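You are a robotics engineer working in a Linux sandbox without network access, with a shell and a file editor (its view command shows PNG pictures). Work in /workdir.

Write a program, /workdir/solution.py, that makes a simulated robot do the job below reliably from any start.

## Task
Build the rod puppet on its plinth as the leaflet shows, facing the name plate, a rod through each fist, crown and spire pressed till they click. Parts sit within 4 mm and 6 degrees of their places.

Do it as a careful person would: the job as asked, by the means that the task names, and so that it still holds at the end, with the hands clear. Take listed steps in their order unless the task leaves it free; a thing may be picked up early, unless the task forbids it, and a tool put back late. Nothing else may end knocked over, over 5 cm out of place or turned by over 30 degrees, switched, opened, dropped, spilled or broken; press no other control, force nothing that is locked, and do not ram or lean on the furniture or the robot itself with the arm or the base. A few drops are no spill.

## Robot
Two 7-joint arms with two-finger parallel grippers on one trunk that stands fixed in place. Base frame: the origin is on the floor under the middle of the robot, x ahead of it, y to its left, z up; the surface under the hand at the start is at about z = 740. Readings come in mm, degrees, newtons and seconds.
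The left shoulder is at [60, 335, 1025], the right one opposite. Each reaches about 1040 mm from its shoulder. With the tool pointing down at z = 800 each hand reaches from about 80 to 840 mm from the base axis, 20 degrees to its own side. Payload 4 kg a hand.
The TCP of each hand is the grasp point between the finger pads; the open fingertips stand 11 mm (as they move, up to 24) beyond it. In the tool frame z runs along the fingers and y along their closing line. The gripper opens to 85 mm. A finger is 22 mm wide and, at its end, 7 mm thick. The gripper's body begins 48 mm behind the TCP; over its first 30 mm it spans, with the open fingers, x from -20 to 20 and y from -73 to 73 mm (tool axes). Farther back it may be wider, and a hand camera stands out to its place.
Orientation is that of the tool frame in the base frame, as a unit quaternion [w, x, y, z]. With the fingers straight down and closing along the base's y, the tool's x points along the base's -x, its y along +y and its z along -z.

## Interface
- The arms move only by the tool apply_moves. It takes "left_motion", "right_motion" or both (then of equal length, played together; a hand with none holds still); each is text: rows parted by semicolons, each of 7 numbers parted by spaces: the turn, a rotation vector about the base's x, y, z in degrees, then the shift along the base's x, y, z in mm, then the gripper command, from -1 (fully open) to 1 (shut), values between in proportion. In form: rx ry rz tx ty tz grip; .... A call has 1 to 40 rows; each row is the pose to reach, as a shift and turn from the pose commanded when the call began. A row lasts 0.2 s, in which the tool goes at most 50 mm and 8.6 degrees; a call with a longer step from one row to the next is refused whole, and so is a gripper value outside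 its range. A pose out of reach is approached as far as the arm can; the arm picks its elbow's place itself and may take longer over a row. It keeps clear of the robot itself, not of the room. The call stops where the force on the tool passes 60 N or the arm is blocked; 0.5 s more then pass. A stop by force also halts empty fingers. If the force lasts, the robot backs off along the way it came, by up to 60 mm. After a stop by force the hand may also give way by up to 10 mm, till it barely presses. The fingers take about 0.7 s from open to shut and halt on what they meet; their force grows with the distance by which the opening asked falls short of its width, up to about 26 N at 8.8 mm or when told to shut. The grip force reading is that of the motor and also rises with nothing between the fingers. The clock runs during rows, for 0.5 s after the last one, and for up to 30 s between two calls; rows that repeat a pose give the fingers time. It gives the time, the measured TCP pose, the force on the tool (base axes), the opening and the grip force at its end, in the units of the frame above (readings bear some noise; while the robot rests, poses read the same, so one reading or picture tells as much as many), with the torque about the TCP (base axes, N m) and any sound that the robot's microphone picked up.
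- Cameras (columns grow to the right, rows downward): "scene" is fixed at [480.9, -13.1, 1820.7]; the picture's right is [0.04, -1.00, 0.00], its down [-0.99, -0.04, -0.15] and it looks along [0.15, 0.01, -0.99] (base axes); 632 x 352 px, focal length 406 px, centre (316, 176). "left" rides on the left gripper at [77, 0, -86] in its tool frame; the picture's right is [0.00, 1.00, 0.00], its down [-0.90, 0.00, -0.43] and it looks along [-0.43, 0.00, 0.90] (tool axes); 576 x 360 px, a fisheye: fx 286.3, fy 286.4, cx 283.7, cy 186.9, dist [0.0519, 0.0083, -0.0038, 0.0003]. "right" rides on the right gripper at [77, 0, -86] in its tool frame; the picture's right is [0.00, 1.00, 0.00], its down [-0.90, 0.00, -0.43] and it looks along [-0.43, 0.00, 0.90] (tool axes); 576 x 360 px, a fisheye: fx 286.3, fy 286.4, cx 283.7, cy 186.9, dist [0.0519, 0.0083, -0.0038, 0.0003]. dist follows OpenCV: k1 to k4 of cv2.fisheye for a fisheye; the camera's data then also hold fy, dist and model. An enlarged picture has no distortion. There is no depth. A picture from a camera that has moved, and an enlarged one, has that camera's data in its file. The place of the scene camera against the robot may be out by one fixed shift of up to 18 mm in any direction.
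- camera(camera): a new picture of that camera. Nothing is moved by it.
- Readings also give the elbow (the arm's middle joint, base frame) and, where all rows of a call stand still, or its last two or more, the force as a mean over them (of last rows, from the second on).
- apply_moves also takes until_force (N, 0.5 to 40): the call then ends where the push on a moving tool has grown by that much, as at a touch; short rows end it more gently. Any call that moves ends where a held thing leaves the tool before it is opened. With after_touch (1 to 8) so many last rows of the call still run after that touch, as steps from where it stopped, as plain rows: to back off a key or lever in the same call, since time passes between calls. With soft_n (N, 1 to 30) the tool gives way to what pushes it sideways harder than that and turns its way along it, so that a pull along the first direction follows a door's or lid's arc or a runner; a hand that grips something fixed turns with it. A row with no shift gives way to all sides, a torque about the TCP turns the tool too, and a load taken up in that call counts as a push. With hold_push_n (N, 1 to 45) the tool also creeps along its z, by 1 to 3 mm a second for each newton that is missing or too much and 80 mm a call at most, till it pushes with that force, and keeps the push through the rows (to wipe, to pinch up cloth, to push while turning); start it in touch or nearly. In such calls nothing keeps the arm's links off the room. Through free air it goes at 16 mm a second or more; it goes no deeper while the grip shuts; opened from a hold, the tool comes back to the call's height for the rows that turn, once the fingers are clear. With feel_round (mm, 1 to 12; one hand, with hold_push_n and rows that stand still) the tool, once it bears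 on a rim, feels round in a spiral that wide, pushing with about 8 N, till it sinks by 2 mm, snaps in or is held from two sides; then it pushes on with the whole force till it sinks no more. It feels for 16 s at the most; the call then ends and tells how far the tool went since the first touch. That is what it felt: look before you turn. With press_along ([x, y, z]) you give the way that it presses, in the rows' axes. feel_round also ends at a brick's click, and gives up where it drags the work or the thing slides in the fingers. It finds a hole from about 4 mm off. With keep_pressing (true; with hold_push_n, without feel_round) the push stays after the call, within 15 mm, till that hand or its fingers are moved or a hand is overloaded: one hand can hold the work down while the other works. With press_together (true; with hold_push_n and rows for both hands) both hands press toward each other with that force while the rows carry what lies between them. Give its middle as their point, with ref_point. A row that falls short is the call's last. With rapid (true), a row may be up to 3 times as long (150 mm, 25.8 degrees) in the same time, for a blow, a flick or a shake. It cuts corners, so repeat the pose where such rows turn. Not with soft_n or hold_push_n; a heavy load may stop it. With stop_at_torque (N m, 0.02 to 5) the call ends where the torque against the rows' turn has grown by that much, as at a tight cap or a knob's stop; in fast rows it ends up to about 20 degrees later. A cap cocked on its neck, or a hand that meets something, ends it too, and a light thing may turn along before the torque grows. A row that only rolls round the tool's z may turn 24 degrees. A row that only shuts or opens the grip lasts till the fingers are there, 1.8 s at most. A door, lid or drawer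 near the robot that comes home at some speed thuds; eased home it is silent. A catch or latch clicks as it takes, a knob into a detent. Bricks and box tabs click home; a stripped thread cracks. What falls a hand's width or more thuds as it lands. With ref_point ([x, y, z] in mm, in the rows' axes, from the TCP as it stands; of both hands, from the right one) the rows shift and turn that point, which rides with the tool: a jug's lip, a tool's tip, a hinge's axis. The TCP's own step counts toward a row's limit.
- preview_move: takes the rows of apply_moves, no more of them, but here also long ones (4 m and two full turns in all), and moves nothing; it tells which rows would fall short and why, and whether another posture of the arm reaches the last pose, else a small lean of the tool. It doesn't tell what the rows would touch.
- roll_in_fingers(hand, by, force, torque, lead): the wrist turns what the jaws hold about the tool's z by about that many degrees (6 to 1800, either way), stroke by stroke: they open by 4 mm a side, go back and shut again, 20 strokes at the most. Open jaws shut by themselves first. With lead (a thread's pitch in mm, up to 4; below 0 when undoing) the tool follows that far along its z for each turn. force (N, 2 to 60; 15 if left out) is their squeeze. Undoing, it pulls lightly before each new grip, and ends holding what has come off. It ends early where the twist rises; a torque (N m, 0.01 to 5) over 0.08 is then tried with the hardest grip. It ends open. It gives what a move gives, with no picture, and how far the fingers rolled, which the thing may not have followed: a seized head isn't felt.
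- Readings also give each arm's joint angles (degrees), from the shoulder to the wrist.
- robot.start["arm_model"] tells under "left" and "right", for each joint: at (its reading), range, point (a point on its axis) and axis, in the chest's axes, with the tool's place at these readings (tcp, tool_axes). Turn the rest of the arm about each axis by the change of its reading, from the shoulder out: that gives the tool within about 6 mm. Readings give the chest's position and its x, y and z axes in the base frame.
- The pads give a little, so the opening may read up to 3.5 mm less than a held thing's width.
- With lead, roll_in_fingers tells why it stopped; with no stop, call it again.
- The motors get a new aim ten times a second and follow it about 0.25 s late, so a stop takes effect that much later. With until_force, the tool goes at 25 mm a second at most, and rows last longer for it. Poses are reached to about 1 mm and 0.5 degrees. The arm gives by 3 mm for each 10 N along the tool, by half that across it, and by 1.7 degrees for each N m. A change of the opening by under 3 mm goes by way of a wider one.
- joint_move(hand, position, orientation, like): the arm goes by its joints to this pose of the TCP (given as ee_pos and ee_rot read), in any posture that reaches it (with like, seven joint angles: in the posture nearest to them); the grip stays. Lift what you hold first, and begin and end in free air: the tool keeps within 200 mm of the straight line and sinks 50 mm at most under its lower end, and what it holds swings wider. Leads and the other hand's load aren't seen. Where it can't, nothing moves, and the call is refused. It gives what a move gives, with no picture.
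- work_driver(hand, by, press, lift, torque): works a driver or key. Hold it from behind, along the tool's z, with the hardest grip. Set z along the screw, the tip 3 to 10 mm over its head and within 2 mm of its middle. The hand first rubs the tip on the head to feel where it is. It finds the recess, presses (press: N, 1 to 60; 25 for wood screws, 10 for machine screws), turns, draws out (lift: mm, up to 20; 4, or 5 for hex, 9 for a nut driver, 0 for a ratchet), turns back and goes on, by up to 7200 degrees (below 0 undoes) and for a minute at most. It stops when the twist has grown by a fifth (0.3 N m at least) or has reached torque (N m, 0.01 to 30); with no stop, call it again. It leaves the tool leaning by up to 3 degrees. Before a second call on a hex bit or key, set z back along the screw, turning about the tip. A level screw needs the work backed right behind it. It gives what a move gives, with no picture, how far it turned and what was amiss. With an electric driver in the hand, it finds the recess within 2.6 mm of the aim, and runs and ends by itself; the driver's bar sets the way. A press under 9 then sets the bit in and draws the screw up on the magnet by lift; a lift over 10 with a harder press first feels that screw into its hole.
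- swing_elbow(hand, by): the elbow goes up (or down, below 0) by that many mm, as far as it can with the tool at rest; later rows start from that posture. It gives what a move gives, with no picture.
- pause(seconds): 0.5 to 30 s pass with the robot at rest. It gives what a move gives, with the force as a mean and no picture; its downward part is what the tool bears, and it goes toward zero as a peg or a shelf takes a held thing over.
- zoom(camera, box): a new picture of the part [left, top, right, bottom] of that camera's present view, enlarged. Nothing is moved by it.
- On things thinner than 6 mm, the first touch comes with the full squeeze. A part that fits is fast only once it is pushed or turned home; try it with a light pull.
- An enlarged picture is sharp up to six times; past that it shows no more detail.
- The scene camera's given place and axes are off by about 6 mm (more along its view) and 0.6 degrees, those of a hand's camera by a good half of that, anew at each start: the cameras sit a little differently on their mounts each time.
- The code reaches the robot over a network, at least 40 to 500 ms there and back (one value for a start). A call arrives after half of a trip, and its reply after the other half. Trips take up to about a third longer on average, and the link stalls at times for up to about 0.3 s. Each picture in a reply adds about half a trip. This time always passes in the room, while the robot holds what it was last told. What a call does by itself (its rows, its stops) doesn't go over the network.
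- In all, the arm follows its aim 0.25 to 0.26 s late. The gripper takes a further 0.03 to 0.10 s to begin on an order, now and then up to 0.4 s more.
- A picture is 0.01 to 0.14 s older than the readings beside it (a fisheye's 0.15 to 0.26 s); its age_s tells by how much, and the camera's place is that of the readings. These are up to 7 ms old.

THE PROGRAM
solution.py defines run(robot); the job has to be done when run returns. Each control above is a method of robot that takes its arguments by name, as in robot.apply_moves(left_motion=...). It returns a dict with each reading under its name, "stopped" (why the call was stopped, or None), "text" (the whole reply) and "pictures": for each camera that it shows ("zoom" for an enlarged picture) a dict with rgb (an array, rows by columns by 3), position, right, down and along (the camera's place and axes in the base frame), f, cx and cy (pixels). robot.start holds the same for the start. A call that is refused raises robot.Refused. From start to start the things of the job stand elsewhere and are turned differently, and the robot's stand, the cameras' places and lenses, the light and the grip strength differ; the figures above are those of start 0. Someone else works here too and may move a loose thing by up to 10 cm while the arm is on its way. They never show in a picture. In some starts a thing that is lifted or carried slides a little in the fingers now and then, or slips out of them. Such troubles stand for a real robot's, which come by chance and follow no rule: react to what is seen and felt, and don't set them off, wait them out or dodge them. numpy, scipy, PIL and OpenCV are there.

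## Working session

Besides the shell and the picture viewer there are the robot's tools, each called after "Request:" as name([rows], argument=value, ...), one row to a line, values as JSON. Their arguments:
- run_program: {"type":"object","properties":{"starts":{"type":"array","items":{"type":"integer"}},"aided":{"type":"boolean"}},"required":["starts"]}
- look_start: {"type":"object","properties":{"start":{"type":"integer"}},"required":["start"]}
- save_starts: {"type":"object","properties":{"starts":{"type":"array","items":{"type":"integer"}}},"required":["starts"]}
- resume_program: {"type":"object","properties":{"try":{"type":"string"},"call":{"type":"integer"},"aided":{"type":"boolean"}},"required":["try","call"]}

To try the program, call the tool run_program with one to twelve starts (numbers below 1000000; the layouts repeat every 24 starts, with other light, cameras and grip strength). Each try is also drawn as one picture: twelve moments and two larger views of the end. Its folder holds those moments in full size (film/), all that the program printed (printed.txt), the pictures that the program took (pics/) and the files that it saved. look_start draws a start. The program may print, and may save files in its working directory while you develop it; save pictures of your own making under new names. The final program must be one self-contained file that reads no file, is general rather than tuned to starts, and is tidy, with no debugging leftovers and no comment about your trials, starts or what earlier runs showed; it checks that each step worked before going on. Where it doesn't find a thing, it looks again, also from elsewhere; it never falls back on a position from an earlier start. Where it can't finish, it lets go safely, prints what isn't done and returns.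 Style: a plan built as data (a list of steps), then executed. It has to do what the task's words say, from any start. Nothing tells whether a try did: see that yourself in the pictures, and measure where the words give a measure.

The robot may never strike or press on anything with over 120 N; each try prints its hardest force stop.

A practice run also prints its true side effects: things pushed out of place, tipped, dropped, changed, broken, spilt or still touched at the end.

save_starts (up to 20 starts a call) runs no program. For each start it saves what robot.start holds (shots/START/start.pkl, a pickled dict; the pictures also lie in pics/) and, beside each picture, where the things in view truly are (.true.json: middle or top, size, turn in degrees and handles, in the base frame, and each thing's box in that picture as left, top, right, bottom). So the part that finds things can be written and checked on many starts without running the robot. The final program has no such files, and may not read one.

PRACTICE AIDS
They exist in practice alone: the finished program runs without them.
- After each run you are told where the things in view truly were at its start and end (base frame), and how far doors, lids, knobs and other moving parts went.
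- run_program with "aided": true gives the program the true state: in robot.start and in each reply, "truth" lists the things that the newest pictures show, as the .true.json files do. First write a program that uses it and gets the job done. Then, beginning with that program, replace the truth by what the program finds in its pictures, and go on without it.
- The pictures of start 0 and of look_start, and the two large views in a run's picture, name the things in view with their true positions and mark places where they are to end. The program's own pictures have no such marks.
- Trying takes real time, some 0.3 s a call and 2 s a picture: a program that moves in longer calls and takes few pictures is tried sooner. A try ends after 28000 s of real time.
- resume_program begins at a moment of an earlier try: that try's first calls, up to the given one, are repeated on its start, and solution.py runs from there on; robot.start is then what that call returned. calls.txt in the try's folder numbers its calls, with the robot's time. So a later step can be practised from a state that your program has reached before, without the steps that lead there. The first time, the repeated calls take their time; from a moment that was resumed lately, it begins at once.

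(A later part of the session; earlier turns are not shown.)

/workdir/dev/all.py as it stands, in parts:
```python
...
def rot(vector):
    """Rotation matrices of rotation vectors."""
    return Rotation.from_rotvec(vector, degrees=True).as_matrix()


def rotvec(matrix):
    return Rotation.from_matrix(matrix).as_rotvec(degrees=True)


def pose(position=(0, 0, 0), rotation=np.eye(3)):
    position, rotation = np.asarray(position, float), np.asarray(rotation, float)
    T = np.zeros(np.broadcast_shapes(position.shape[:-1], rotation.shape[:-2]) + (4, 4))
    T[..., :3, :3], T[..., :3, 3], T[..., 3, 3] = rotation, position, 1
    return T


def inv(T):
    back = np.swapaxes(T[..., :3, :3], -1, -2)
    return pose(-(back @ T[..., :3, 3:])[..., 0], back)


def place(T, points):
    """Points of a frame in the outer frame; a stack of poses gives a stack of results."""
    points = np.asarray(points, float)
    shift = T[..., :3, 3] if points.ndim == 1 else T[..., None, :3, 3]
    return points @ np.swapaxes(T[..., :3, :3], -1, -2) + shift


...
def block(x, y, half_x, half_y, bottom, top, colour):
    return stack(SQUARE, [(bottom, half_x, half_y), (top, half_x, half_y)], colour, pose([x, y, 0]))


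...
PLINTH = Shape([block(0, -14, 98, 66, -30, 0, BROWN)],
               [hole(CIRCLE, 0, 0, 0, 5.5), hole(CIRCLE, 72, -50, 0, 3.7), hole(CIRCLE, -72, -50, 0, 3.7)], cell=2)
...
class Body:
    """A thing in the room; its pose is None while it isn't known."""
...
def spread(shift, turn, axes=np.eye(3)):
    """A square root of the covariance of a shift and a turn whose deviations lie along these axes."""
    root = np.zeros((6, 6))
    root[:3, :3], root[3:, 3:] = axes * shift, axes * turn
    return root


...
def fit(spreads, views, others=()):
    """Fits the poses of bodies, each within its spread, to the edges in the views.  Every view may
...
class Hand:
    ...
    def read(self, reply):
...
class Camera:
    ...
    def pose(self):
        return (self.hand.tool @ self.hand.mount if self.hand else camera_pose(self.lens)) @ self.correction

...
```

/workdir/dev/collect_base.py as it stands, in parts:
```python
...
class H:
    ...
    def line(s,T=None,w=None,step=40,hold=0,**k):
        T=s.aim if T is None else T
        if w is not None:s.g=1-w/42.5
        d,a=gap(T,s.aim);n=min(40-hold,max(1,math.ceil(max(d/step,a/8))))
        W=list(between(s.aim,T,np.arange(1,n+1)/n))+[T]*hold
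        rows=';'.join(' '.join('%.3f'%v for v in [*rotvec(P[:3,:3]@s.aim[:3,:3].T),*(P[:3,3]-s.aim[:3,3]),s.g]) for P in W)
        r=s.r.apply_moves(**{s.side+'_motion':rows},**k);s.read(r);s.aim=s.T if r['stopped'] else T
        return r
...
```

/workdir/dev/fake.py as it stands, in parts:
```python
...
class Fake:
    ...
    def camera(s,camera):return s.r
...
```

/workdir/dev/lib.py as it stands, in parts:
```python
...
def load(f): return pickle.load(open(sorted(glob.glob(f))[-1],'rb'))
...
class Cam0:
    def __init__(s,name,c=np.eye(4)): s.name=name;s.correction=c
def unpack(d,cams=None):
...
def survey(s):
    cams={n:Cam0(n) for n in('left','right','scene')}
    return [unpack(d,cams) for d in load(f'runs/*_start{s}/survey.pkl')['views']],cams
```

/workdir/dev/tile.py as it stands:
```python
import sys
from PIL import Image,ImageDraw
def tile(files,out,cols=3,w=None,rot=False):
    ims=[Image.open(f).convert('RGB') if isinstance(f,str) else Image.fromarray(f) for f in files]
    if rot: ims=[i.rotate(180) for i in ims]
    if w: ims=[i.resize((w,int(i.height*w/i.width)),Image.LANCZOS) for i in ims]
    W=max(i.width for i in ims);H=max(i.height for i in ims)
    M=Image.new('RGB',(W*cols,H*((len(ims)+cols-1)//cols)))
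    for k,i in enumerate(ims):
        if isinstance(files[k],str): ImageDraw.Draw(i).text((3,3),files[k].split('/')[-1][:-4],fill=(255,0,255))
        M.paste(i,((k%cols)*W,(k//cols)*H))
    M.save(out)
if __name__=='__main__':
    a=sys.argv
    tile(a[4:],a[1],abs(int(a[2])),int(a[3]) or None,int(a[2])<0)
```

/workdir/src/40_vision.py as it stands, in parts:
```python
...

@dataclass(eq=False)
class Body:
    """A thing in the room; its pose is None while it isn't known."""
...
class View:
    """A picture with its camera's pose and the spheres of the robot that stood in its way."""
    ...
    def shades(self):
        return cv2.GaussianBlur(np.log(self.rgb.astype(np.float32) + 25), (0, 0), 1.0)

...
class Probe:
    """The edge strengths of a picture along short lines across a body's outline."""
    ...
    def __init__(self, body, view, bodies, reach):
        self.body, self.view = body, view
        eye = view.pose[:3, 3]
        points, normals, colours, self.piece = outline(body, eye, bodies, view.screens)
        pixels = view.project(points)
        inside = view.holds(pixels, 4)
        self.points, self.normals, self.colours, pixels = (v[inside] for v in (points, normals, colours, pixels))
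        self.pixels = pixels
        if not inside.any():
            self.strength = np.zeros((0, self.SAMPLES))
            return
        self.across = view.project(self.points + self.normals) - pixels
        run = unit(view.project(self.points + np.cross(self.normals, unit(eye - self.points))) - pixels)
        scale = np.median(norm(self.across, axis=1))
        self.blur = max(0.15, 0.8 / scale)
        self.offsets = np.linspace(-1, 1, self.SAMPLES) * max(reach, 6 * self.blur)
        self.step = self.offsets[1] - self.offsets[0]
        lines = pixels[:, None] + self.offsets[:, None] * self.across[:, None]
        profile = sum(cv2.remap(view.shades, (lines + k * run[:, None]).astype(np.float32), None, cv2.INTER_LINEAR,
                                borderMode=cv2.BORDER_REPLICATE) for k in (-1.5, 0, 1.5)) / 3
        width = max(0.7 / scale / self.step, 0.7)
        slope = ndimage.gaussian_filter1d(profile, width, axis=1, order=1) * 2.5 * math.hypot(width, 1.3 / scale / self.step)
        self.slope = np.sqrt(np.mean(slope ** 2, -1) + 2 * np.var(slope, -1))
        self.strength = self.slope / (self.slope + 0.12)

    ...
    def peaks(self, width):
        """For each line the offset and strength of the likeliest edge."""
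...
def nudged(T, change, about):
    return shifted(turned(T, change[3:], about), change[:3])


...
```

View /workdir/dev/t.png

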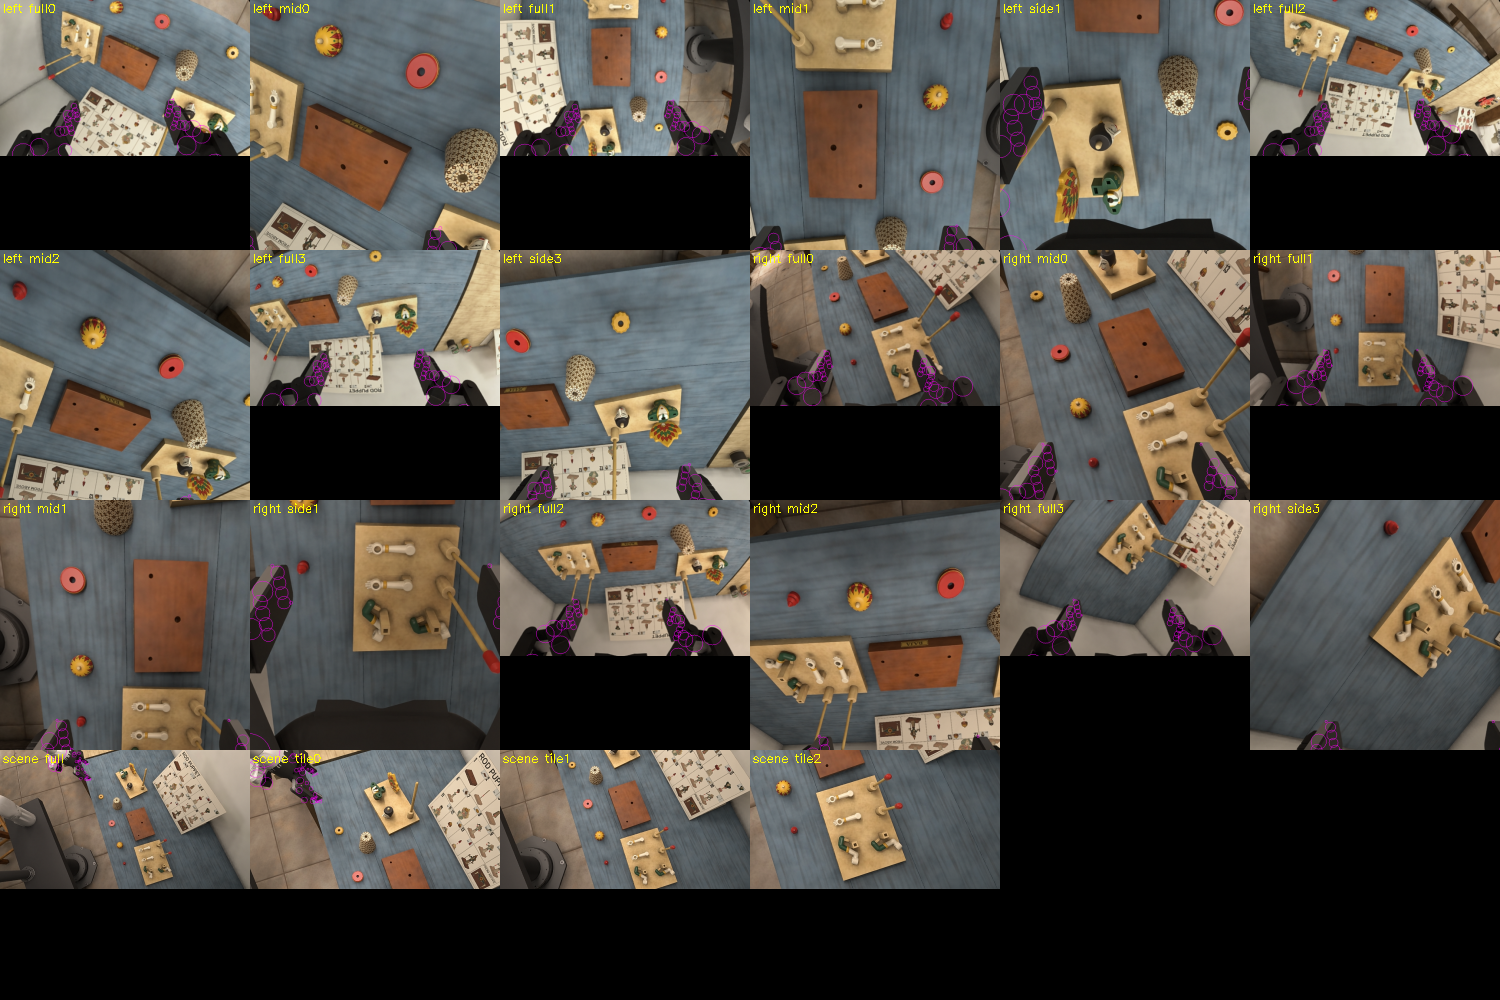

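Request:
run_program(starts=[0,3,10,12,14,17,9], aided=true)

```text
start 0: the program ran to its end; ended at 66 s after 45 calls; force stops 0; side effects: none; picture: runs/011_start0/film.png
truly, at the start (base frame, mm): puppet plinth middle [740.0, -94.0, 755.0], turned -99.0 degrees; centre rod middle [861.0, 64.0, 872.0], turned -102.0 degrees; carved skirt middle [606.0, 44.0, 787.0], turned 106.0 degrees; carved belt middle [757.0, 372.0, 747.0], turned 163.0 degrees; painted torso middle [825.0, 220.0, 790.0], turned -102.0 degrees; gilt back wing middle [894.0, 210.0, 799.0], turned -102.0 degrees; gilt collar middle [539.0, -61.0, 746.0], turned -123.0 degrees; white-faced head middle [788.0, 121.0, 793.0], turned -102.0 degrees; upper arm middle [680.0, -445.0, 795.0], turned -79.0 degrees; forearm middle [578.0, -318.0, 776.0], turned -79.0 degrees; hand rod middle [668.0, -300.0, 860.0], turned -79.0 degrees; upper arm middle [614.0, -481.0, 768.0], turned 160.0 degrees; forearm middle [590.0, -377.0, 776.0], turned -78.0 degrees; hand rod middle [680.0, -364.0, 860.0], turned -79.0 degrees; gilt crown middle [521.0, -162.0, 760.0], turned 137.0 degrees; crown spire middle [597.0, -156.0, 756.0], turned 161.0 degrees
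truly, at the end (base frame, mm): puppet plinth middle [740.0, -94.0, 755.0], turned -99.0 degrees; centre rod middle [861.0, 64.0, 872.0], turned -102.0 degrees; carved skirt middle [606.0, 44.0, 787.0], turned 106.0 degrees; carved belt middle [757.0, 372.0, 747.0], turned 163.0 degrees; painted torso middle [825.0, 220.0, 790.0], turned -102.0 degrees; gilt back wing middle [894.0, 210.0, 799.0], turned -102.0 degrees; gilt collar middle [539.0, -61.0, 746.0], turned -123.0 degrees; white-faced head middle [788.0, 121.0, 793.0], turned -102.0 degrees; upper arm middle [680.0, -445.0, 795.0], turned -79.0 degrees; forearm middle [578.0, -318.0, 776.0], turned -79.0 degrees; hand rod middle [668.0, -300.0, 860.0], turned -79.0 degrees; upper arm middle [614.0, -481.0, 768.0], turned 160.0 degrees; forearm middle [590.0, -377.0, 776.0], turned -78.0 degrees; hand rod middle [680.0, -364.0, 860.0], turned -79.0 degrees; gilt crown middle [521.0, -162.0, 760.0], turned 137.0 degrees; crown spire middle [597.0, -156.0, 756.0], turned 161.0 degrees
2 /workdir/runs/011_start0
cpu 3.1 sim 64.4 calls 45

start 3: the program ran to its end; ended at 71 s after 44 calls; force stops 0; side effects: none; picture: runs/011_start3/film.png
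truly, at the start (base frame, mm): puppet plinth middle [694.0, -38.0, 755.0], turned -75.0 degrees; centre rod middle [830.0, 120.0, 872.0], turned -106.0 degrees; carved skirt middle [568.0, 133.0, 787.0], turned 25.0 degrees; carved belt middle [592.0, 284.0, 747.0], turned -115.0 degrees; painted torso middle [802.0, 278.0, 790.0], turned -106.0 degrees; gilt back wing middle [870.0, 265.0, 799.0], turned -106.0 degrees; gilt collar middle [524.0, 208.0, 746.0], turned 48.0 degrees; white-faced head middle [760.0, 181.0, 793.0], turned -106.0 degrees; upper arm middle [730.0, -460.0, 766.0], turned 45.0 degrees; forearm middle [666.0, -272.0, 776.0], turned -91.0 degrees; hand rod middle [757.0, -274.0, 860.0], turned -91.0 degrees; upper arm middle [649.0, -424.0, 792.0], turned -126.0 degrees; forearm middle [665.0, -332.0, 776.0], turned -91.0 degrees; hand rod middle [756.0, -339.0, 860.0], turned -91.0 degrees; gilt crown middle [478.0, -7.0, 760.0], turned -38.0 degrees; crown spire middle [542.0, -458.0, 756.0], turned -62.0 degrees
truly, at the end (base frame, mm): puppet plinth middle [694.0, -38.0, 755.0], turned -75.0 degrees; centre rod middle [830.0, 120.0, 872.0], turned -106.0 degrees; carved skirt middle [568.0, 133.0, 787.0], turned 25.0 degrees; carved belt middle [592.0, 284.0, 747.0], turned -115.0 degrees; painted torso middle [802.0, 278.0, 790.0], turned -106.0 degrees; gilt back wing middle [870.0, 265.0, 799.0], turned -106.0 degrees; gilt collar middle [524.0, 208.0, 746.0], turned 48.0 degrees; white-faced head middle [760.0, 181.0, 793.0], turned -106.0 degrees; upper arm middle [730.0, -460.0, 766.0], turned 45.0 degrees; forearm middle [666.0, -272.0, 776.0], turned -91.0 degrees; hand rod middle [757.0, -274.0, 860.0], turned -91.0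 degrees; upper arm middle [649.0, -424.0, 792.0], turned -126.0 degrees; forearm middle [665.0, -332.0, 776.0], turned -91.0 degrees; hand rod middle [756.0, -339.0, 860.0], turned -91.0 degrees; gilt crown middle [478.0, -7.0, 760.0], turned -38.0 degrees; crown spire middle [542.0, -458.0, 756.0], turned -62.0 degrees
2 /workdir/runs/011_start3
cpu 3.1 sim 68.6 calls 44

start 10: the program ran to its end; ended at 64 s after 44 calls; force stops 0; side effects: none; picture: runs/011_start10/film.png
truly, at the start (base frame, mm): puppet plinth middle [705.0, -67.0, 755.0], turned -85.0 degrees; centre rod middle [772.0, 149.0, 872.0], turned -103.0 degrees; carved skirt middle [652.0, 461.0, 787.0], turned -61.0 degrees; carved belt middle [572.0, 52.0, 747.0], turned -55.0 degrees; painted torso middle [737.0, 306.0, 790.0], turned -103.0 degrees; gilt back wing middle [806.0, 295.0, 799.0], turned -103.0 degrees; gilt collar middle [642.0, 96.0, 746.0], turned -135.0 degrees; white-faced head middle [699.0, 207.0, 793.0], turned -103.0 degrees; upper arm middle [713.0, -470.0, 768.0], turned -15.0 degrees; forearm middle [660.0, -279.0, 776.0], turned -99.0 degrees; hand rod middle [750.0, -293.0, 860.0], turned -99.0 degrees; upper arm middle [632.0, -421.0, 795.0], turned -99.0 degrees; forearm middle [651.0, -338.0, 776.0], turned -99.0 degrees; hand rod middle [740.0, -357.0, 860.0], turned -99.0 degrees; gilt crown middle [483.0, -35.0, 760.0], turned -65.0 degrees; crown spire middle [529.0, -225.0, 756.0], turned -168.0 degrees
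truly, at the end (base frame, mm): puppet plinth middle [705.0, -67.0, 755.0], turned -85.0 degrees; centre rod middle [772.0, 149.0, 872.0], turned -103.0 degrees; carved skirt middle [652.0, 461.0, 787.0], turned -61.0 degrees; carved belt middle [572.0, 52.0, 747.0], turned -55.0 degrees; painted torso middle [737.0, 306.0, 790.0], turned -103.0 degrees; gilt back wing middle [806.0, 295.0, 799.0], turned -103.0 degrees; gilt collar middle [642.0, 96.0, 746.0], turned -135.0 degrees; white-faced head middle [699.0, 207.0, 793.0], turned -103.0 degrees; upper arm middle [713.0, -470.0, 768.0], turned -15.0 degrees; forearm middle [660.0, -279.0, 776.0], turned -99.0 degrees; hand rod middle [750.0, -293.0, 860.0], turned -99.0 degrees; upper arm middle [632.0, -421.0, 795.0], turned -99.0 degrees; forearm middle [651.0, -338.0, 776.0], turned -99.0 degrees; hand rod middle [740.0, -357.0, 860.0], turned -99.0 degrees; gilt crown middle [483.0, -35.0, 760.0], turned -65.0 degrees; crown spire middle [529.0, -225.0, 756.0], turned -168.0 degrees
2 /workdir/runs/011_start10
cpu 4.0 sim 61.9 calls 44

start 12: the program ran to its end; ended at 79 s after 46 calls; force stops 0; side effects: none; picture: runs/011_start12/film.png
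truly, at the start (base frame, mm): puppet plinth middle [702.0, -124.0, 755.0], turned -99.0 degrees; centre rod middle [798.0, 58.0, 872.0], turned -99.0 degrees; carved skirt middle [553.0, 64.0, 787.0], turned 147.0 degrees; carved belt middle [586.0, 194.0, 747.0], turned 139.0 degrees; painted torso middle [753.0, 212.0, 790.0], turned -99.0 degrees; gilt back wing middle [823.0, 206.0, 799.0], turned -99.0 degrees; gilt collar middle [977.0, 182.0, 746.0], turned 155.0 degrees; white-faced head middle [722.0, 111.0, 793.0], turned -99.0 degrees; upper arm middle [697.0, -424.0, 795.0], turned -75.0 degrees; forearm middle [587.0, -304.0, 776.0], turned -75.0 degrees; hand rod middle [675.0, -280.0, 860.0], turned -75.0 degrees; upper arm middle [558.0, -451.0, 760.0], turned 106.0 degrees; forearm middle [603.0, -362.0, 776.0], turned -75.0 degrees; hand rod middle [692.0, -343.0, 860.0], turned -75.0 degrees; gilt crown middle [521.0, -64.0, 760.0], turned 88.0 degrees; crown spire middle [474.0, -119.0, 756.0], turned -86.0 degrees
truly, at the end (base frame, mm): puppet plinth middle [702.0, -124.0, 755.0], turned -99.0 degrees; centre rod middle [798.0, 58.0, 872.0], turned -99.0 degrees; carved skirt middle [553.0, 64.0, 787.0], turned 147.0 degrees; carved belt middle [586.0, 194.0, 747.0], turned 139.0 degrees; painted torso middle [753.0, 212.0, 790.0], turned -99.0 degrees; gilt back wing middle [823.0, 206.0, 799.0], turned -99.0 degrees; gilt collar middle [977.0, 182.0, 746.0], turned 155.0 degrees; white-faced head middle [722.0, 111.0, 793.0], turned -99.0 degrees; upper arm middle [697.0, -424.0, 795.0], turned -75.0 degrees; forearm middle [587.0, -304.0, 776.0], turned -75.0 degrees; hand rod middle [675.0, -280.0, 860.0], turned -75.0 degrees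; upper arm middle [558.0, -451.0, 760.0], turned 106.0 degrees; forearm middle [603.0, -362.0, 776.0], turned -75.0 degrees; hand rod middle [692.0, -343.0, 860.0], turned -75.0 degrees; gilt crown middle [521.0, -64.0, 760.0], turned 88.0 degrees; crown spire middle [474.0, -119.0, 756.0], turned -86.0 degrees
2 /workdir/runs/011_start12
cpu 3.1 sim 75.1 calls 46

start 14: the program ran to its end; ended at 69 s after 44 calls; force stops 0; side effects: none; picture: runs/011_start14/film.png
truly, at the start (base frame, mm): puppet plinth middle [687.0, -113.0, 755.0], turned -93.0 degrees; centre rod middle [789.0, 65.0, 872.0], turned -115.0 degrees; carved skirt middle [597.0, 222.0, 787.0], turned 124.0 degrees; carved belt middle [542.0, 33.0, 747.0], turned -34.0 degrees; painted torso middle [787.0, 226.0, 790.0], turned -115.0 degrees; gilt back wing middle [852.0, 201.0, 799.0], turned -115.0 degrees; gilt collar middle [868.0, 3.0, 746.0], turned 51.0 degrees; white-faced head middle [730.0, 136.0, 793.0], turned -115.0 degrees; upper arm middle [690.0, -459.0, 768.0], turned -169.0 degrees; forearm middle [556.0, -333.0, 776.0], turned -70.0 degrees; hand rod middle [642.0, -302.0, 860.0], turned -70.0 degrees; upper arm middle [603.0, -507.0, 768.0], turned 173.0 degrees; forearm middle [577.0, -389.0, 776.0], turned -70.0 degrees; hand rod middle [664.0, -363.0, 860.0], turned -70.0 degrees; gilt crown middle [483.0, -239.0, 760.0], turned -95.0 degrees; crown spire middle [472.0, -144.0, 756.0], turned 150.0 degrees
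truly, at the end (base frame, mm): puppet plinth middle [687.0, -113.0, 755.0], turned -93.0 degrees; centre rod middle [789.0, 65.0, 872.0], turned -115.0 degrees; carved skirt middle [597.0, 222.0, 787.0], turned 124.0 degrees; carved belt middle [542.0, 33.0, 747.0], turned -34.0 degrees; painted torso middle [787.0, 226.0, 790.0], turned -115.0 degrees; gilt back wing middle [852.0, 201.0, 799.0], turned -115.0 degrees; gilt collar middle [868.0, 3.0, 746.0], turned 51.0 degrees; white-faced head middle [730.0, 136.0, 793.0], turned -115.0 degrees; upper arm middle [690.0, -459.0, 768.0], turned -169.0 degrees; forearm middle [556.0, -333.0, 776.0], turned -70.0 degrees; hand rod middle [642.0, -302.0, 860.0], turned -70.0 degrees; upper arm middle [603.0, -507.0, 768.0], turned 173.0 degrees; forearm middle [577.0, -389.0, 776.0], turned -70.0 degrees; hand rod middle [664.0, -363.0, 860.0], turned -70.0 degrees; gilt crown middle [483.0, -239.0, 760.0], turned -95.0 degrees; crown spire middle [472.0, -144.0, 756.0], turned 150.0 degrees
2 /workdir/runs/011_start14
cpu 3.9 sim 65.4 calls 44

start 17: the program ran to its end; ended at 59 s after 46 calls; force stops 0; side effects: none; picture: runs/011_start17/film.png
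truly, at the start (base frame, mm): puppet plinth middle [665.0, -60.0, 755.0], turned 64.0 degrees; centre rod middle [818.0, 166.0, 872.0], turned -74.0 degrees; carved skirt middle [537.0, 52.0, 787.0], turned -137.0 degrees; carved belt middle [607.0, 101.0, 747.0], turned 103.0 degrees; painted torso middle [712.0, 286.0, 790.0], turned -74.0 degrees; gilt back wing middle [777.0, 311.0, 799.0], turned -74.0 degrees; gilt collar middle [581.0, 178.0, 746.0], turned 136.0 degrees; white-faced head middle [727.0, 181.0, 793.0], turned -74.0 degrees; upper arm middle [725.0, -407.0, 768.0], turned -31.0 degrees; forearm middle [658.0, -311.0, 776.0], turned -90.0 degrees; hand rod middle [750.0, -310.0, 860.0], turned -90.0 degrees; upper arm middle [730.0, -469.0, 768.0], turned 148.0 degrees; forearm middle [633.0, -369.0, 766.0], turned -146.0 degrees; hand rod middle [750.0, -375.0, 860.0], turned -90.0 degrees; gilt crown middle [484.0, -283.0, 760.0], turned 75.0 degrees; crown spire middle [539.0, -160.0, 756.0], turned -123.0 degrees
truly, at the end (base frame, mm): puppet plinth middle [665.0, -60.0, 755.0], turned 64.0 degrees; centre rod middle [818.0, 166.0, 872.0], turned -74.0 degrees; carved skirt middle [537.0, 52.0, 787.0], turned -137.0 degrees; carved belt middle [607.0, 101.0, 747.0], turned 103.0 degrees; painted torso middle [712.0, 286.0, 790.0], turned -74.0 degrees; gilt back wing middle [777.0, 311.0, 799.0], turned -74.0 degrees; gilt collar middle [581.0, 178.0, 746.0], turned 136.0 degrees; white-faced head middle [727.0, 181.0, 793.0], turned -74.0 degrees; upper arm middle [725.0, -407.0, 768.0], turned -31.0 degrees; forearm middle [658.0, -311.0, 776.0], turned -90.0 degrees; hand rod middle [750.0, -310.0, 860.0], turned -90.0 degrees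; upper arm middle [730.0, -469.0, 768.0], turned 148.0 degrees; forearm middle [633.0, -369.0, 766.0], turned -146.0 degrees; hand rod middle [750.0, -375.0, 860.0], turned -90.0 degrees; gilt crown middle [484.0, -283.0, 760.0], turned 75.0 degrees; crown spire middle [539.0, -160.0, 756.0], turned -123.0 degrees
2 /workdir/runs/011_start17
cpu 3.8 sim 58.8 calls 46

start 9: the program ran to its end; ended at 63 s after 45 calls; force stops 0; side effects: none; picture: runs/011_start9/film.png
truly, at the start (base frame, mm): puppet plinth middle [710.0, -63.0, 755.0], turned -100.0 degrees; centre rod middle [819.0, 116.0, 872.0], turned -103.0 degrees; carved skirt middle [608.0, 113.0, 787.0], turned -87.0 degrees; carved belt middle [514.0, -41.0, 747.0], turned -121.0 degrees; painted torso middle [785.0, 273.0, 790.0], turned -103.0 degrees; gilt back wing middle [853.0, 262.0, 799.0], turned -103.0 degrees; gilt collar middle [578.0, 297.0, 746.0], turned 46.0 degrees; white-faced head middle [746.0, 175.0, 793.0], turned -103.0 degrees; upper arm middle [760.0, -448.0, 795.0], turned -111.0 degrees; forearm middle [743.0, -286.0, 776.0], turned -111.0 degrees; hand rod middle [828.0, -319.0, 860.0], turned -111.0 degrees; upper arm middle [685.0, -419.0, 795.0], turned -111.0 degrees; forearm middle [721.0, -342.0, 776.0], turned -111.0 degrees; hand rod middle [805.0, -379.0, 860.0], turned -111.0 degrees; gilt crown middle [483.0, -125.0, 760.0], turned 54.0 degrees; crown spire middle [547.0, -341.0, 756.0], turned 126.0 degrees
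truly, at the end (base frame, mm): puppet plinth middle [710.0, -63.0, 755.0], turned -100.0 degrees; centre rod middle [819.0, 116.0, 872.0], turned -103.0 degrees; carved skirt middle [608.0, 113.0, 787.0], turned -87.0 degrees; carved belt middle [514.0, -41.0, 747.0], turned -121.0 degrees; painted torso middle [785.0, 273.0, 790.0], turned -103.0 degrees; gilt back wing middle [853.0, 262.0, 799.0], turned -103.0 degrees; gilt collar middle [578.0, 297.0, 746.0], turned 46.0 degrees; white-faced head middle [746.0, 175.0, 793.0], turned -103.0 degrees; upper arm middle [760.0, -448.0, 795.0], turned -111.0 degrees; forearm middle [743.0, -286.0, 776.0], turned -111.0 degrees; hand rod middle [828.0, -319.0, 860.0], turned -111.0 degrees; upper arm middle [685.0, -419.0, 795.0], turned -111.0 degrees; forearm middle [721.0, -342.0, 776.0], turned -111.0 degrees; hand rod middle [805.0, -379.0, 860.0], turned -111.0 degrees; gilt crown middle [483.0, -125.0, 760.0], turned 54.0 degrees; crown spire middle [547.0, -341.0, 756.0], turned 126.0 degrees
2 /workdir/runs/011_start9
cpu 3.0 sim 61.3 calls 45
```

```bash
cd /workdir && cat >> src/40_vision.py <<'E'


def calibrate(sightings):
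    """Sets the cameras' corrections and the bodies' poses so that they agree best with sightings,
    each a body, a view, and the pose and fit that the body had in that view alone."""
    unknowns = list(dict.fromkeys([s[0] for s in sightings] + [s[1].camera for s in sightings]))
    slot = {u: slice(6 * i, 6 * i + 6) for i, u in enumerate(unknowns)}
    sigmas = np.repeat([[100, 30] if isinstance(u, Body) else [3, 0.4] if u.hand else [15, 0.7] for u in unknowns], 3)
    rows = []
    for body, view, seen, found in sightings:
        J, R = np.zeros((6, len(sigmas))), view.pose[:3, :3]
        arm = np.radians(np.cross(np.eye(3), body.centre - view.pose[:3, 3])).T
        J[:, slot[body]], J[:, slot[view.camera]] = np.eye(6), -np.block([[R, arm @ R], [0 * R, R]])
        miss = np.r_[place(seen, body.shape.centre) - body.centre, rotvec(seen[:3, :3] @ body.pose[:3, :3].T)]
        rows.append((J, miss, found.information))
    change, trust = None, np.ones(len(rows))
    for _ in range(6):
        H = np.diag(sigmas ** -2.0) + sum(t * J.T @ W @ J for t, (J, _, W) in zip(trust, rows))
        change = np.linalg.solve(H, sum(t * J.T @ W @ miss for t, (J, miss, W) in zip(trust, rows)))
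        trust = np.array([1 / (1 + (J @ change - miss) @ W @ (J @ change - miss) / 25) for J, miss, W in rows])
    for unknown in unknowns:
        own = change[slot[unknown]]
        if isinstance(unknown, Body):
            unknown.pose = nudged(unknown.pose, own, unknown.centre)
        else:
            unknown.correction = unknown.correction @ pose(own[:3], rot(own[3:]))
    return trust
E
python3 - <<'E'
s=open('dev/lib.py').read()
s=s.replace("s.name=name;s.correction=c","s.name=name;s.correction=c;s.hand=name!='scene'")
s+='''
NAMES={'puppet plinth':'PLINTH','centre rod':'CENTRE_ROD','carved skirt':'SKIRT','carved belt':'BELT','painted torso':'TORSO','gilt back wing':'WING','gilt collar':'COLLAR','white-faced head':'HEAD','upper arm':'UPPER_ARM_SHAPE','forearm':'FOREARM_SHAPE','hand rod':'HAND_ROD','gilt crown':'CROWN','crown spire':'SPIRE'}
def true_list(s):
    out=[]
    for f in glob.glob(f'/workdir/shots/{s}/pics/*.true.json'):
        t=json.load(open(f));t=t['things'] if isinstance(t,dict) else t
        for x in t:
            if x['name'] in NAMES and not any(o['name']==x['name'] and o['middle']==x['middle'] for o in out): out.append(x)
    return out
'''
open('dev/lib.py','w').write(s)
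E
cat > dev/m2.py <<'E'
from lib import *
V,_=survey(17)
seen={}
for v in V:
    for x in v.truth: seen[x['name']+str(x.get('middle',x.get('center')))]=x
for x in seen.values(): print({k:w for k,w in x.items() if k not in('box','boxes')})
E
python3 dev/m2.py | cut -c1-230
```

```text
{'name': 'puppet plinth', 'centre': [665.0, -60.0, 755.0], 'size': [196.0, 132.0, 30.0], 'yaw': 64.0, 'tilt': 0, 'foot_top_z': [740.0, 770.0]}
{'name': 'centre rod', 'centre': [818.0, 166.0, 872.0], 'size': [10.0, 10.0, 224.0], 'yaw': -74.0, 'tilt': 0, 'foot_top_z': [760.0, 984.0]}
{'name': 'carved skirt', 'centre': [537.0, 52.0, 787.0], 'size': [68.0, 68.0, 95.0], 'yaw': -137.0, 'tilt': 0, 'foot_top_z': [740.0, 835.0]}
{'name': 'carved belt', 'centre': [607.0, 101.0, 747.0], 'size': [42.0, 42.0, 14.0], 'yaw': 103.0, 'tilt': 0, 'foot_top_z': [740.0, 754.0]}
{'name': 'painted torso', 'centre': [712.0, 286.0, 790.0], 'size': [76.0, 52.0, 60.0], 'yaw': -74.0, 'tilt': 0, 'foot_top_z': [760.0, 820.0]}
{'name': 'gilt back wing', 'centre': [777.0, 311.0, 799.0], 'size': [90.0, 8.0, 106.0], 'yaw': -74.0, 'tilt': 0, 'foot_top_z': [746.0, 852.0]}
{'name': 'gilt collar', 'centre': [581.0, 178.0, 746.0], 'size': [34.0, 34.0, 11.0], 'yaw': 136.0, 'tilt': 0, 'foot_top_z': [740.0, 751.0]}
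{'name': 'white-faced head', 'centre': [727.0, 181.0, 793.0], 'size': [39.0, 50.0, 66.0], 'yaw': -74.0, 'tilt': 0, 'foot_top_z': [760.0, 826.0]}
{'name': 'upper arm', 'centre': [730.0, -469.0, 768.0], 'size': [60.0, 17.0, 57.0], 'yaw': 148.0, 'tilt': 90, 'foot_top_z': [759.0, 777.0]}
{'name': 'forearm', 'centre': [633.0, -369.0, 766.0], 'size': [18.0, 74.0, 27.0], 'yaw': -146.0, 'tilt': 15, 'foot_top_z': [743.0, 789.0]}
{'name': 'hand rod', 'centre': [750.0, -375.0, 860.0], 'size': [13.0, 13.0, 201.0], 'yaw': -90.0, 'tilt': 0, 'foot_top_z': [760.0, 961.0]}
{'name': 'gilt crown', 'centre': [484.0, -283.0, 760.0], 'size': [42.0, 42.0, 39.0], 'yaw': 75.0, 'tilt': 0, 'foot_top_z': [740.0, 779.0]}
{'name': 'crown spire', 'centre': [539.0, -160.0, 756.0], 'size': [18.0, 18.0, 32.0], 'yaw': -123.0, 'tilt': 0, 'foot_top_z': [740.0, 772.0]}
```

```bash
cd /workdir && python3 - <<'E'
s=open('dev/lib.py').read()
s=s[:s.index("def true_list")]+'''def true_list(V):
    seen={}
    for v in V:
        for x in v.truth or []:
            if x['name'] in NAMES: seen[x['name']+str(x['centre'])]=x
    return list(seen.values())
def true_body(x):
    S=globals()[NAMES[x['name']]];R=rot(Z*(x['yaw']+(0 if x['name']=='upper armX' else 0)))
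    return Body(x['name'],S,pose(np.array(x['centre'])-R@S.centre,R))
SURV=[0,3,9,10,12,14,15,17,19]
'''
open('dev/lib.py','w').write(s)
E
cat > dev/t3.py <<'E'
from lib import *
for s in SURV:
    V,cams=survey(s);T=true_list(V);B=[true_body(x) for x in T if x['tilt']<5]
    P=next(b for b in B if 'plinth' in b.name);T0=P.pose;t=time.time()
    sight=[]
    for v in V:
        if not v.tag.startswith(('mid','tile1')): continue
        b=Body('p',PLINTH,T0);o=[x for x in B if x is not P]
        if v.camera.name=='scene':
            for k in range(2): fit({b:spread([9,9,7],[.7,.7,.7])},[v],o)
        f=fit({b:spread([4,4,4],[.7,.7,.7])},[v],o)[b]
        f=fit({b:spread([3,3,3],[1,1,1])},[v],o)[b]
        sight.append((P,v,b.pose,f))
    tr=calibrate(sight)
    print(s,'match',[round(x[3].match,2) for x in sight],'trust',tr.round(2),'dP',(P.centre-place(T0,PLINTH.centre)).round(1),rotvec(P.pose[:3,:3]@T0[:3,:3].T).round(2),round(time.time()-t,1))
    print('   ',*[f"{c.name} {c.correction[:3,3].round(1)} {rotvec(c.correction[:3,:3]).round(2)}" for c in cams.values()])
E
python3 dev/t3.py | sed 's/np.float64//g'
```

```text
0 match [(0.99), (1.0), (0.99), (1.0), (1.0), (1.0), (1.0)] trust [0.51 0.78 0.17 0.86 0.85 0.78 0.98] dP [0.3 0.5 1.1] [ 0.11  0.33 -0.37] 7.3
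    left [0.6 7.  1.1] [-0.13 -0.08  0.22] right [ 0.6  0.8 -5.7] [ 0.08 -0.28 -0.18] scene [ 3.8 -4.   3.1] [ 0.25 -0.32  0.55]
3 match [(0.98), (1.0), (1.0), (0.96), (1.0), (0.99), (1.0)] trust [0.78 0.81 0.21 0.83 0.7  0.37 0.96] dP [ 1.6 -0.6  1.3] [ 0.41 -0.13  0.04] 5.3
    left [ -5.9   3.  -12.2] [0.02 0.36 0.5 ] right [-2.8  2.8 -7.6] [ 0.18 -0.68  0.49] scene [ 4.3  3.2 -4.9] [-0.51 -0.5   1.08]
9 match [(0.99), (1.0), (0.97), (0.99), (1.0), (1.0), (1.0)] trust [0.81 0.82 0.72 0.75 0.81 0.99 0.99] dP [1.4 0.4 1.3] [ 0.23  0.01 -0.31] 4.4
    left [-2.2  1.8 -1.2] [-0.31  0.04  0.58] right [ 3.  -0.1  2. ] [ 0.68 -0.15 -0.27] scene [ 2.  10.9  0.6] [-0.11 -0.22 -0.04]
10 match [(0.99), (0.88), (0.99), (1.0), (0.87), (1.0), (0.93)] trust [0.31 0.37 0.67 0.86 0.86 0.72 1.  ] dP [-0.2  0.4  0.3] [-0.    0.35 -0.34] 4.2
    left [-0.1  2.3 -1.4] [0.6  0.44 0.03] right [-1.3  2.3 -1.9] [-0.41  0.24  0.36] scene [  8.9 -10.2   0.9] [-0.41  0.55  0.08]
12 match [(0.97), (1.0), (0.99), (0.99), (1.0), (1.0), (0.99)] trust [0.91 0.27 0.26 0.47 0.65 0.81 0.99] dP [0.2 0.1 0.1] [-0.47 -0.07  0.09] 4.4
    left [-3.8 -1.9 -2.2] [-0.32  0.14 -0.36] right [ 0.3 -1.9 -0.2] [ 0.01  0.07 -0.26] scene [-11.7   2.5  -3.8] [ 0.13 -0.12 -0.81]
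14 match [(0.99), (1.0), (1.0), (0.98), (1.0), (1.0), (1.0)] trust [0.65 0.72 0.19 0.66 0.35 0.85 0.99] dP [-0.9 -0.6  0.2] [ 0.25 -0.07  0.21] 4.4
    left [-2.7 -0.1  1.2] [-0.39  0.09  0.29] right [ 2.1  1.  -6.8] [-0.17 -0.09  0.32] scene [-2.6 -0.8  2.8] [-0.28 -0.08 -0.2 ]
15 match [(1.0), (0.9), (0.99), (1.0), (0.92), (1.0), (1.0)] trust [0.84 0.76 0.45 0.97 0.25 0.89 0.98] dP [ 1.   0.2 -0.5] [-0.13  0.25  0.24] 4.7
    left [ 0.1 -0.2 -2.7] [ 0.1   0.22 -0.09] right [ 1.6 -0.3  1.1] [0.28 0.14 0.15] scene [-12.9  -3.3   9.5] [-0.01  0.08  0.02]
17 match [(1.0), (1.0), (0.98), (1.0), (1.0), (1.0), (1.0)] trust [0.44 0.91 0.07 0.89 0.7  0.67 0.97] dP [-0.1  1.1  1.8] [0.14 0.23 0.2 ] 4.8
    left [-1.6  2.6  0.4] [-0.25  0.35 -0.14] right [2.3 5.9 2.7] [-0.1   0.03 -0.1 ] scene [ -2.8  12.1 -15.1] [-0.11  0.34  0.54]
19 match [(1.0), (0.99), (0.93), (1.0), (1.0), (1.0), (0.83)] trust [0.72 0.41 0.06 0.94 0.81 0.71 0.95] dP [0.7 0.9 0.1] [-0.16 -0.01 -0.1 ] 4.4
    left [2.2 1.2 0.4] [-0.11  0.12 -0.3 ] right [ 2.7 -0.5 -5.2] [ 0.01 -0.3  -0.2 ] scene [ -0.4  15.3 -11. ] [ 0.24  0.1  -0.04]
```

```bash
cd /workdir && cat > dev/t3.py <<'E'
from lib import *
np.set_printoptions(suppress=True,linewidth=200)
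for s in [3,17,19]:
    V,cams=survey(s);T=true_list(V);B=[true_body(x) for x in T if x['tilt']<5]
    P=next(b for b in B if 'plinth' in b.name);T0=P.pose;t=time.time()
    for it in range(2):
        sight=[]
        for v in V:
            v.pose=v.given@v.camera.correction
            if not v.tag.startswith(('mid','full')) or v.camera.name=='scene': continue
            b=Body('p',PLINTH,P.pose);o=[x for x in B if x is not P]
            if it==0:f=fit({b:spread([4,4,4],[.7,.7,.7])},[v],o)[b]
            f=fit({b:spread([3,3,3],[1,1,1])},[v],o)[b]
            sight.append((P,v,b.pose,f))
        tr=calibrate(sight)
    print(s,*[f"{c.name} {c.correction[:3,3].round(1)} {rotvec(c.correction[:3,:3]).round(2)}" for c in cams.values()])
    for (_,v,Tb,f),t in zip(sight,tr):
        N=v.given@v.camera.correction@inv(v.pose)@Tb;R=v.pose[:3,:3]
        print('  ',v.camera.name,v.tag,((place(N,PLINTH.centre)-P.centre)@R).round(2),(rotvec(N[:3,:3]@P.pose[:3,:3].T)@R).round(2),t.round(2),round(f.match,2))
E
python3 dev/t3.py | sed 's/np.float64//g'
```

```text
3 left [ -7.4   3.4 -12.3] [0.07 0.63 0.31] right [-1.5  1.3 -8.1] [-0.03 -0.8   0.27] scene [0. 0. 0.] [0. 0. 0.]
   left full0 [ 0.13 -0.69  2.05] [-0.14 -0.22  0.09] 0.64 0.98
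   left mid0 [ 0.39 -0.08  0.2 ] [0.01 0.21 0.09] 0.51 0.98
   left full1 [-0.2  -0.09  0.01] [-0.03  0.03  0.14] 0.91 1.0
   left mid1 [ 0.14  0.24 -0.06] [-0.15 -0.27  0.05] 0.76 1.0
   left full2 [-1.06 -0.23  0.21] [ 0.11  0.49 -0.07] 0.47 1.0
   left mid2 [-0.63  0.54 -1.3 ] [-0.06  0.66  0.01] 0.3 1.0
   left full3 [-3.46 -3.19  5.07] [-0.53  0.34 -0.09] 0.19 0.98
   right full0 [-0.06 -1.19  3.41] [ 0.65 -0.13 -0.18] 0.59 0.98
   right mid0 [ 0.17 -0.24  1.37] [ 0.24 -0.09 -0.11] 0.78 0.96
   right full1 [-0.25 -0.19 -0.63] [-0.19  0.12  0.21] 0.78 1.0
   right mid1 [ 0.01  0.16 -0.82] [0.06 0.41 0.15] 0.71 1.0
   right full2 [-0.02 -0.73  3.34] [-0.27 -0.11 -0.12] 0.56 1.0
   right mid2 [-0.04 -0.12  3.27] [-0.51 -0.04  0.01] 0.26 0.99
   right full3 [ 1.01 -1.24  0.38] [ 0.56 -0.09 -0.19] 0.64 0.95
17 left [-3.1  2.   0.2] [-0.33  0.6  -0.2 ] right [3.  5.9 2.7] [-0.11 -0.03 -0.19] scene [0. 0. 0.] [0. 0. 0.]
   left full0 [ 0.28 -0.46  3.61] [ 0.36 -0.45 -0.07] 0.53 1.0
   left mid0 [0.46 0.08 2.12] [ 0.31 -0.12 -0.03] 0.3 1.0
   left full1 [-0.06 -0.17 -0.62] [0.19 0.2  0.06] 0.82 1.0
   left mid1 [ 0.13  0.19 -0.51] [0.08 0.25 0.05] 0.84 1.0
   left full2 [-1.64 -1.6   3.07] [-0.91  0.45 -0.14] 0.21 0.98
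   left mid2 [-1.21 -0.62  1.25] [-0.67  0.36 -0.07] 0.12 0.98
   left full3 [-3.19 -3.05  5.74] [ 0.04 -0.26  0.02] 0.34 0.97
   right full0 [-0.24 -0.63  1.76] [ 0.08  0.07 -0.12] 0.71 1.0
   right mid0 [ 0.04 -0.19  0.6 ] [ 0.05  0.07 -0.12] 0.88 1.0
   right full1 [-0.33  0.11 -0.94] [-0.33 -0.    0.03] 0.73 1.0
   right mid1 [ 0.06  0.34 -0.89] [-0.18 -0.03  0.03] 0.68 1.0
   right full2 [-0.25 -0.89  2.64] [-0.37 -0.05  0.02] 0.62 1.0
   right mid2 [ 0.21 -0.19  1.63] [-0.37 -0.02  0.04] 0.51 1.0
   right full3 [ 1.28 -1.52 -0.21] [0.53 0.68 0.26] 0.63 1.0
19 left [0.5 2.1 0.4] [ 0.    0.31 -0.06] right [ 3.7 -0.3 -5.3] [ 0.03 -0.47  0.  ] scene [0. 0. 0.] [0. 0. 0.]
   left full0 [-0.07 -0.48  2.35] [-0.11 -0.3  -0.01] 0.67 0.99
   left mid0 [0.44 0.16 0.83] [ 0.03 -0.23 -0.01] 0.51 1.0
   left full1 [-0.23 -0.52 -0.63] [-0.14  0.13 -0.09] 0.6 1.0
   left mid1 [ 0.13  0.03 -1.34] [-0.1  -0.05 -0.12] 0.51 0.99
   left full2 [ 0.24 -1.04  4.12] [-0.14 -0.25 -0.1 ] 0.57 0.93
   left mid2 [ 0.48 -0.23  2.68] [-0.33 -0.11 -0.1 ] 0.67 0.9
   left full3 [-3.33 -0.94  5.33] [-0.1  -0.22 -0.06] 0.35 0.97
   right full0 [-0.19 -0.71  1.85] [ 0.1  -0.15 -0.02] 0.7 0.99
   right mid0 [-0.08 -0.08  0.41] [-0.01 -0.08 -0.05] 0.9 1.0
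   right full1 [-0.42  0.16 -0.35] [-0.21 -0.07  0.06] 0.75 1.0
   right mid1 [ 0.08  0.36 -0.3 ] [-0.07  0.04  0.03] 0.69 1.0
   right full2 [ 0.11 -0.67  1.34] [-0.19 -0.26  0.01] 0.66 1.0
   right mid2 [ 0.36 -0.    0.35] [-0.33 -0.13  0.07] 0.6 1.0
   right full3 [ 0.88 -1.51 -0.25] [0.53 0.14 0.21] 0.55 1.0
```

```bash
cd /workdir && python3 - <<'E'
s=open('src/40_vision.py').read()
s=s.replace("return cv2.GaussianBlur(np.log(self.rgb.astype(np.float32) + 25), (0, 0), 1.0)","return cv2.GaussianBlur((self.rgb.astype(np.float32) / 255) ** GAMMA, (0, 0), 1.0)")
s=s.replace("        width = max(0.7 / scale / self.step, 0.7)\n","        profile /= (profile.mean(1, keepdims=True) ** (1 / GAMMA) + 0.1) ** GAMMA * GAMMA\n        width = max(0.7 / scale / self.step, 0.7)\n")
s=s.replace("@dataclass(eq=False)\nclass Body","GAMMA = 1.0\n\n\n@dataclass(eq=False)\nclass Body")
open('src/40_vision.py','w').write(s)
E
cat > dev/t3.py <<'E'
import lib
from lib import *
np.set_printoptions(suppress=True,linewidth=200)
for G in(1,1.5,2.2):
  lib.GAMMA=G;rows={}
  for s in [3,17,19,0]:
    V,cams=survey(s);T=true_list(V);B=[true_body(x) for x in T if x['tilt']<5]
    P=next(b for b in B if 'plinth' in b.name);T0=P.pose;t=time.time()
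    for it in range(2):
        sight=[]
        for v in V:
            v.pose=v.given@v.camera.correction
            if not v.tag.startswith(('mid','full')) or v.camera.name=='scene': continue
            b=Body('p',PLINTH,P.pose);o=[x for x in B if x is not P]
            f=fit({b:spread([4,4,4],[1,1,1])},[v],o)[b]
            sight.append((P,v,b.pose,f))
        tr=calibrate(sight)
    for (_,v,Tb,f),t in zip(sight,tr):
        N=v.given@v.camera.correction@inv(v.pose)@Tb;R=v.pose[:3,:3]
        rows.setdefault(v.camera.name+v.tag,[]).append(np.r_[(place(N,PLINTH.centre)-P.centre)@R,rotvec(N[:3,:3]@P.pose[:3,:3].T)@R,t])
  print(G,'depth',np.array([np.mean(r,0)[2] for r in rows.values()]).round(1),'rms',np.sqrt(np.mean(np.array(list(rows.values()))**2,(0,1))).round(2))
E
python3 dev/t3.py
```

```text
1 depth [ 1.8  0.9  0.  -0.3  1.7  2.7  3.8  0.7  0.3 -0.1 -0.2  1.5  1.4  0.6] rms [0.91 0.73 2.04 0.23 0.27 0.12 0.67]
1.5 depth [ 0.9  0.5  0.2  0.   0.9  2.8  2.5 -0.3 -0.   0.2  0.2  0.8  0.8  0. ] rms [0.78 0.53 1.83 0.21 0.32 0.14 0.7 ]
2.2 depth [-0.3  0.2  0.6  0.5 -0.4  2.4  0.9 -1.5 -0.2  0.7  0.7  0.   0.2 -0.8] rms [0.64 0.38 1.75 0.25 0.41 0.16 0.69]
```

```bash
cd /workdir && sed -i 's/^GAMMA = 1.0/GAMMA = 1.8/' src/40_vision.py && cat >> dev/lib.py <<'E'
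np.set_printoptions(suppress=True,linewidth=200,precision=2)
def whiskers(view,bodies,others=(),s=2,gain=10,size=None,rot180=False,gam=.75):
    """residuals drawn gain times too long"""
    im=cv2.resize((255*(view.rgb/255.)**gam).astype('u1'),None,fx=s,fy=s,interpolation=cv2.INTER_CUBIC);allp=[]
    for b in bodies:
        p=Probe(b,view,[*bodies,*others],1.5)
        if not len(p.points): continue
        o,t=p.peaks(.6);allp.append(p.pixels)
        for a,c,w in list(zip((p.pixels+.5)*s-.5,p.across*o[:,None]*s*gain,t))[::2]:
            A=tuple((a*16).astype(int).tolist())
            if w>.3 and gain: cv2.line(im,A,tuple(((a+c)*16).astype(int).tolist()),(255,0,255),1,cv2.LINE_AA,4)
            cv2.circle(im,A,16,(0,255,255) if w>.3 else (255,0,0),-1,cv2.LINE_AA,4)
    if allp:
        q=np.vstack(allp)*s;m=(q.min(0)+q.max(0))/2;h=max(q.max(0)-q.min(0))/2*1.15+6
        im=cv2.getRectSubPix(im,(int(2*h),int(2*h)),tuple(m.tolist()))
    if size: im=cv2.resize(im,(size,size),interpolation=cv2.INTER_AREA)
    return np.ascontiguousarray(im[::-1,::-1]) if rot180 else im
E
cat > dev/m2.py <<'E'
from lib import *
V,cams=survey(19);T=true_list(V);B=[true_body(x) for x in T if x['tilt']<5];P=next(b for b in B if 'plinth' in b.name)
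v=next(v for v in V if v.tag=='mid2');fit({P:spread([4,4,4],[1,1,1])},[v],B);ims=[whiskers(v,[P],B,4,size=700,rot180=True)]
v=View(load('runs/006_start2/plinth.pkl'),Cam0('left'),np.zeros((0,4)));b=Body('p',PLINTH,pose([712,-63,770],rot(Z*-108))@pose([0,14,0]))
b.pose=pose([712,-63,770],rot(Z*-108))@pose([0,14,0]);fit({b:spread([4,4,4],[1,1,1])},[v]);ims.append(whiskers(v,[b],(),2,size=700,rot180=True))
tile(ims,'dev/t.png',2)
E
python3 dev/m2.py
```

```text
(no output)
```

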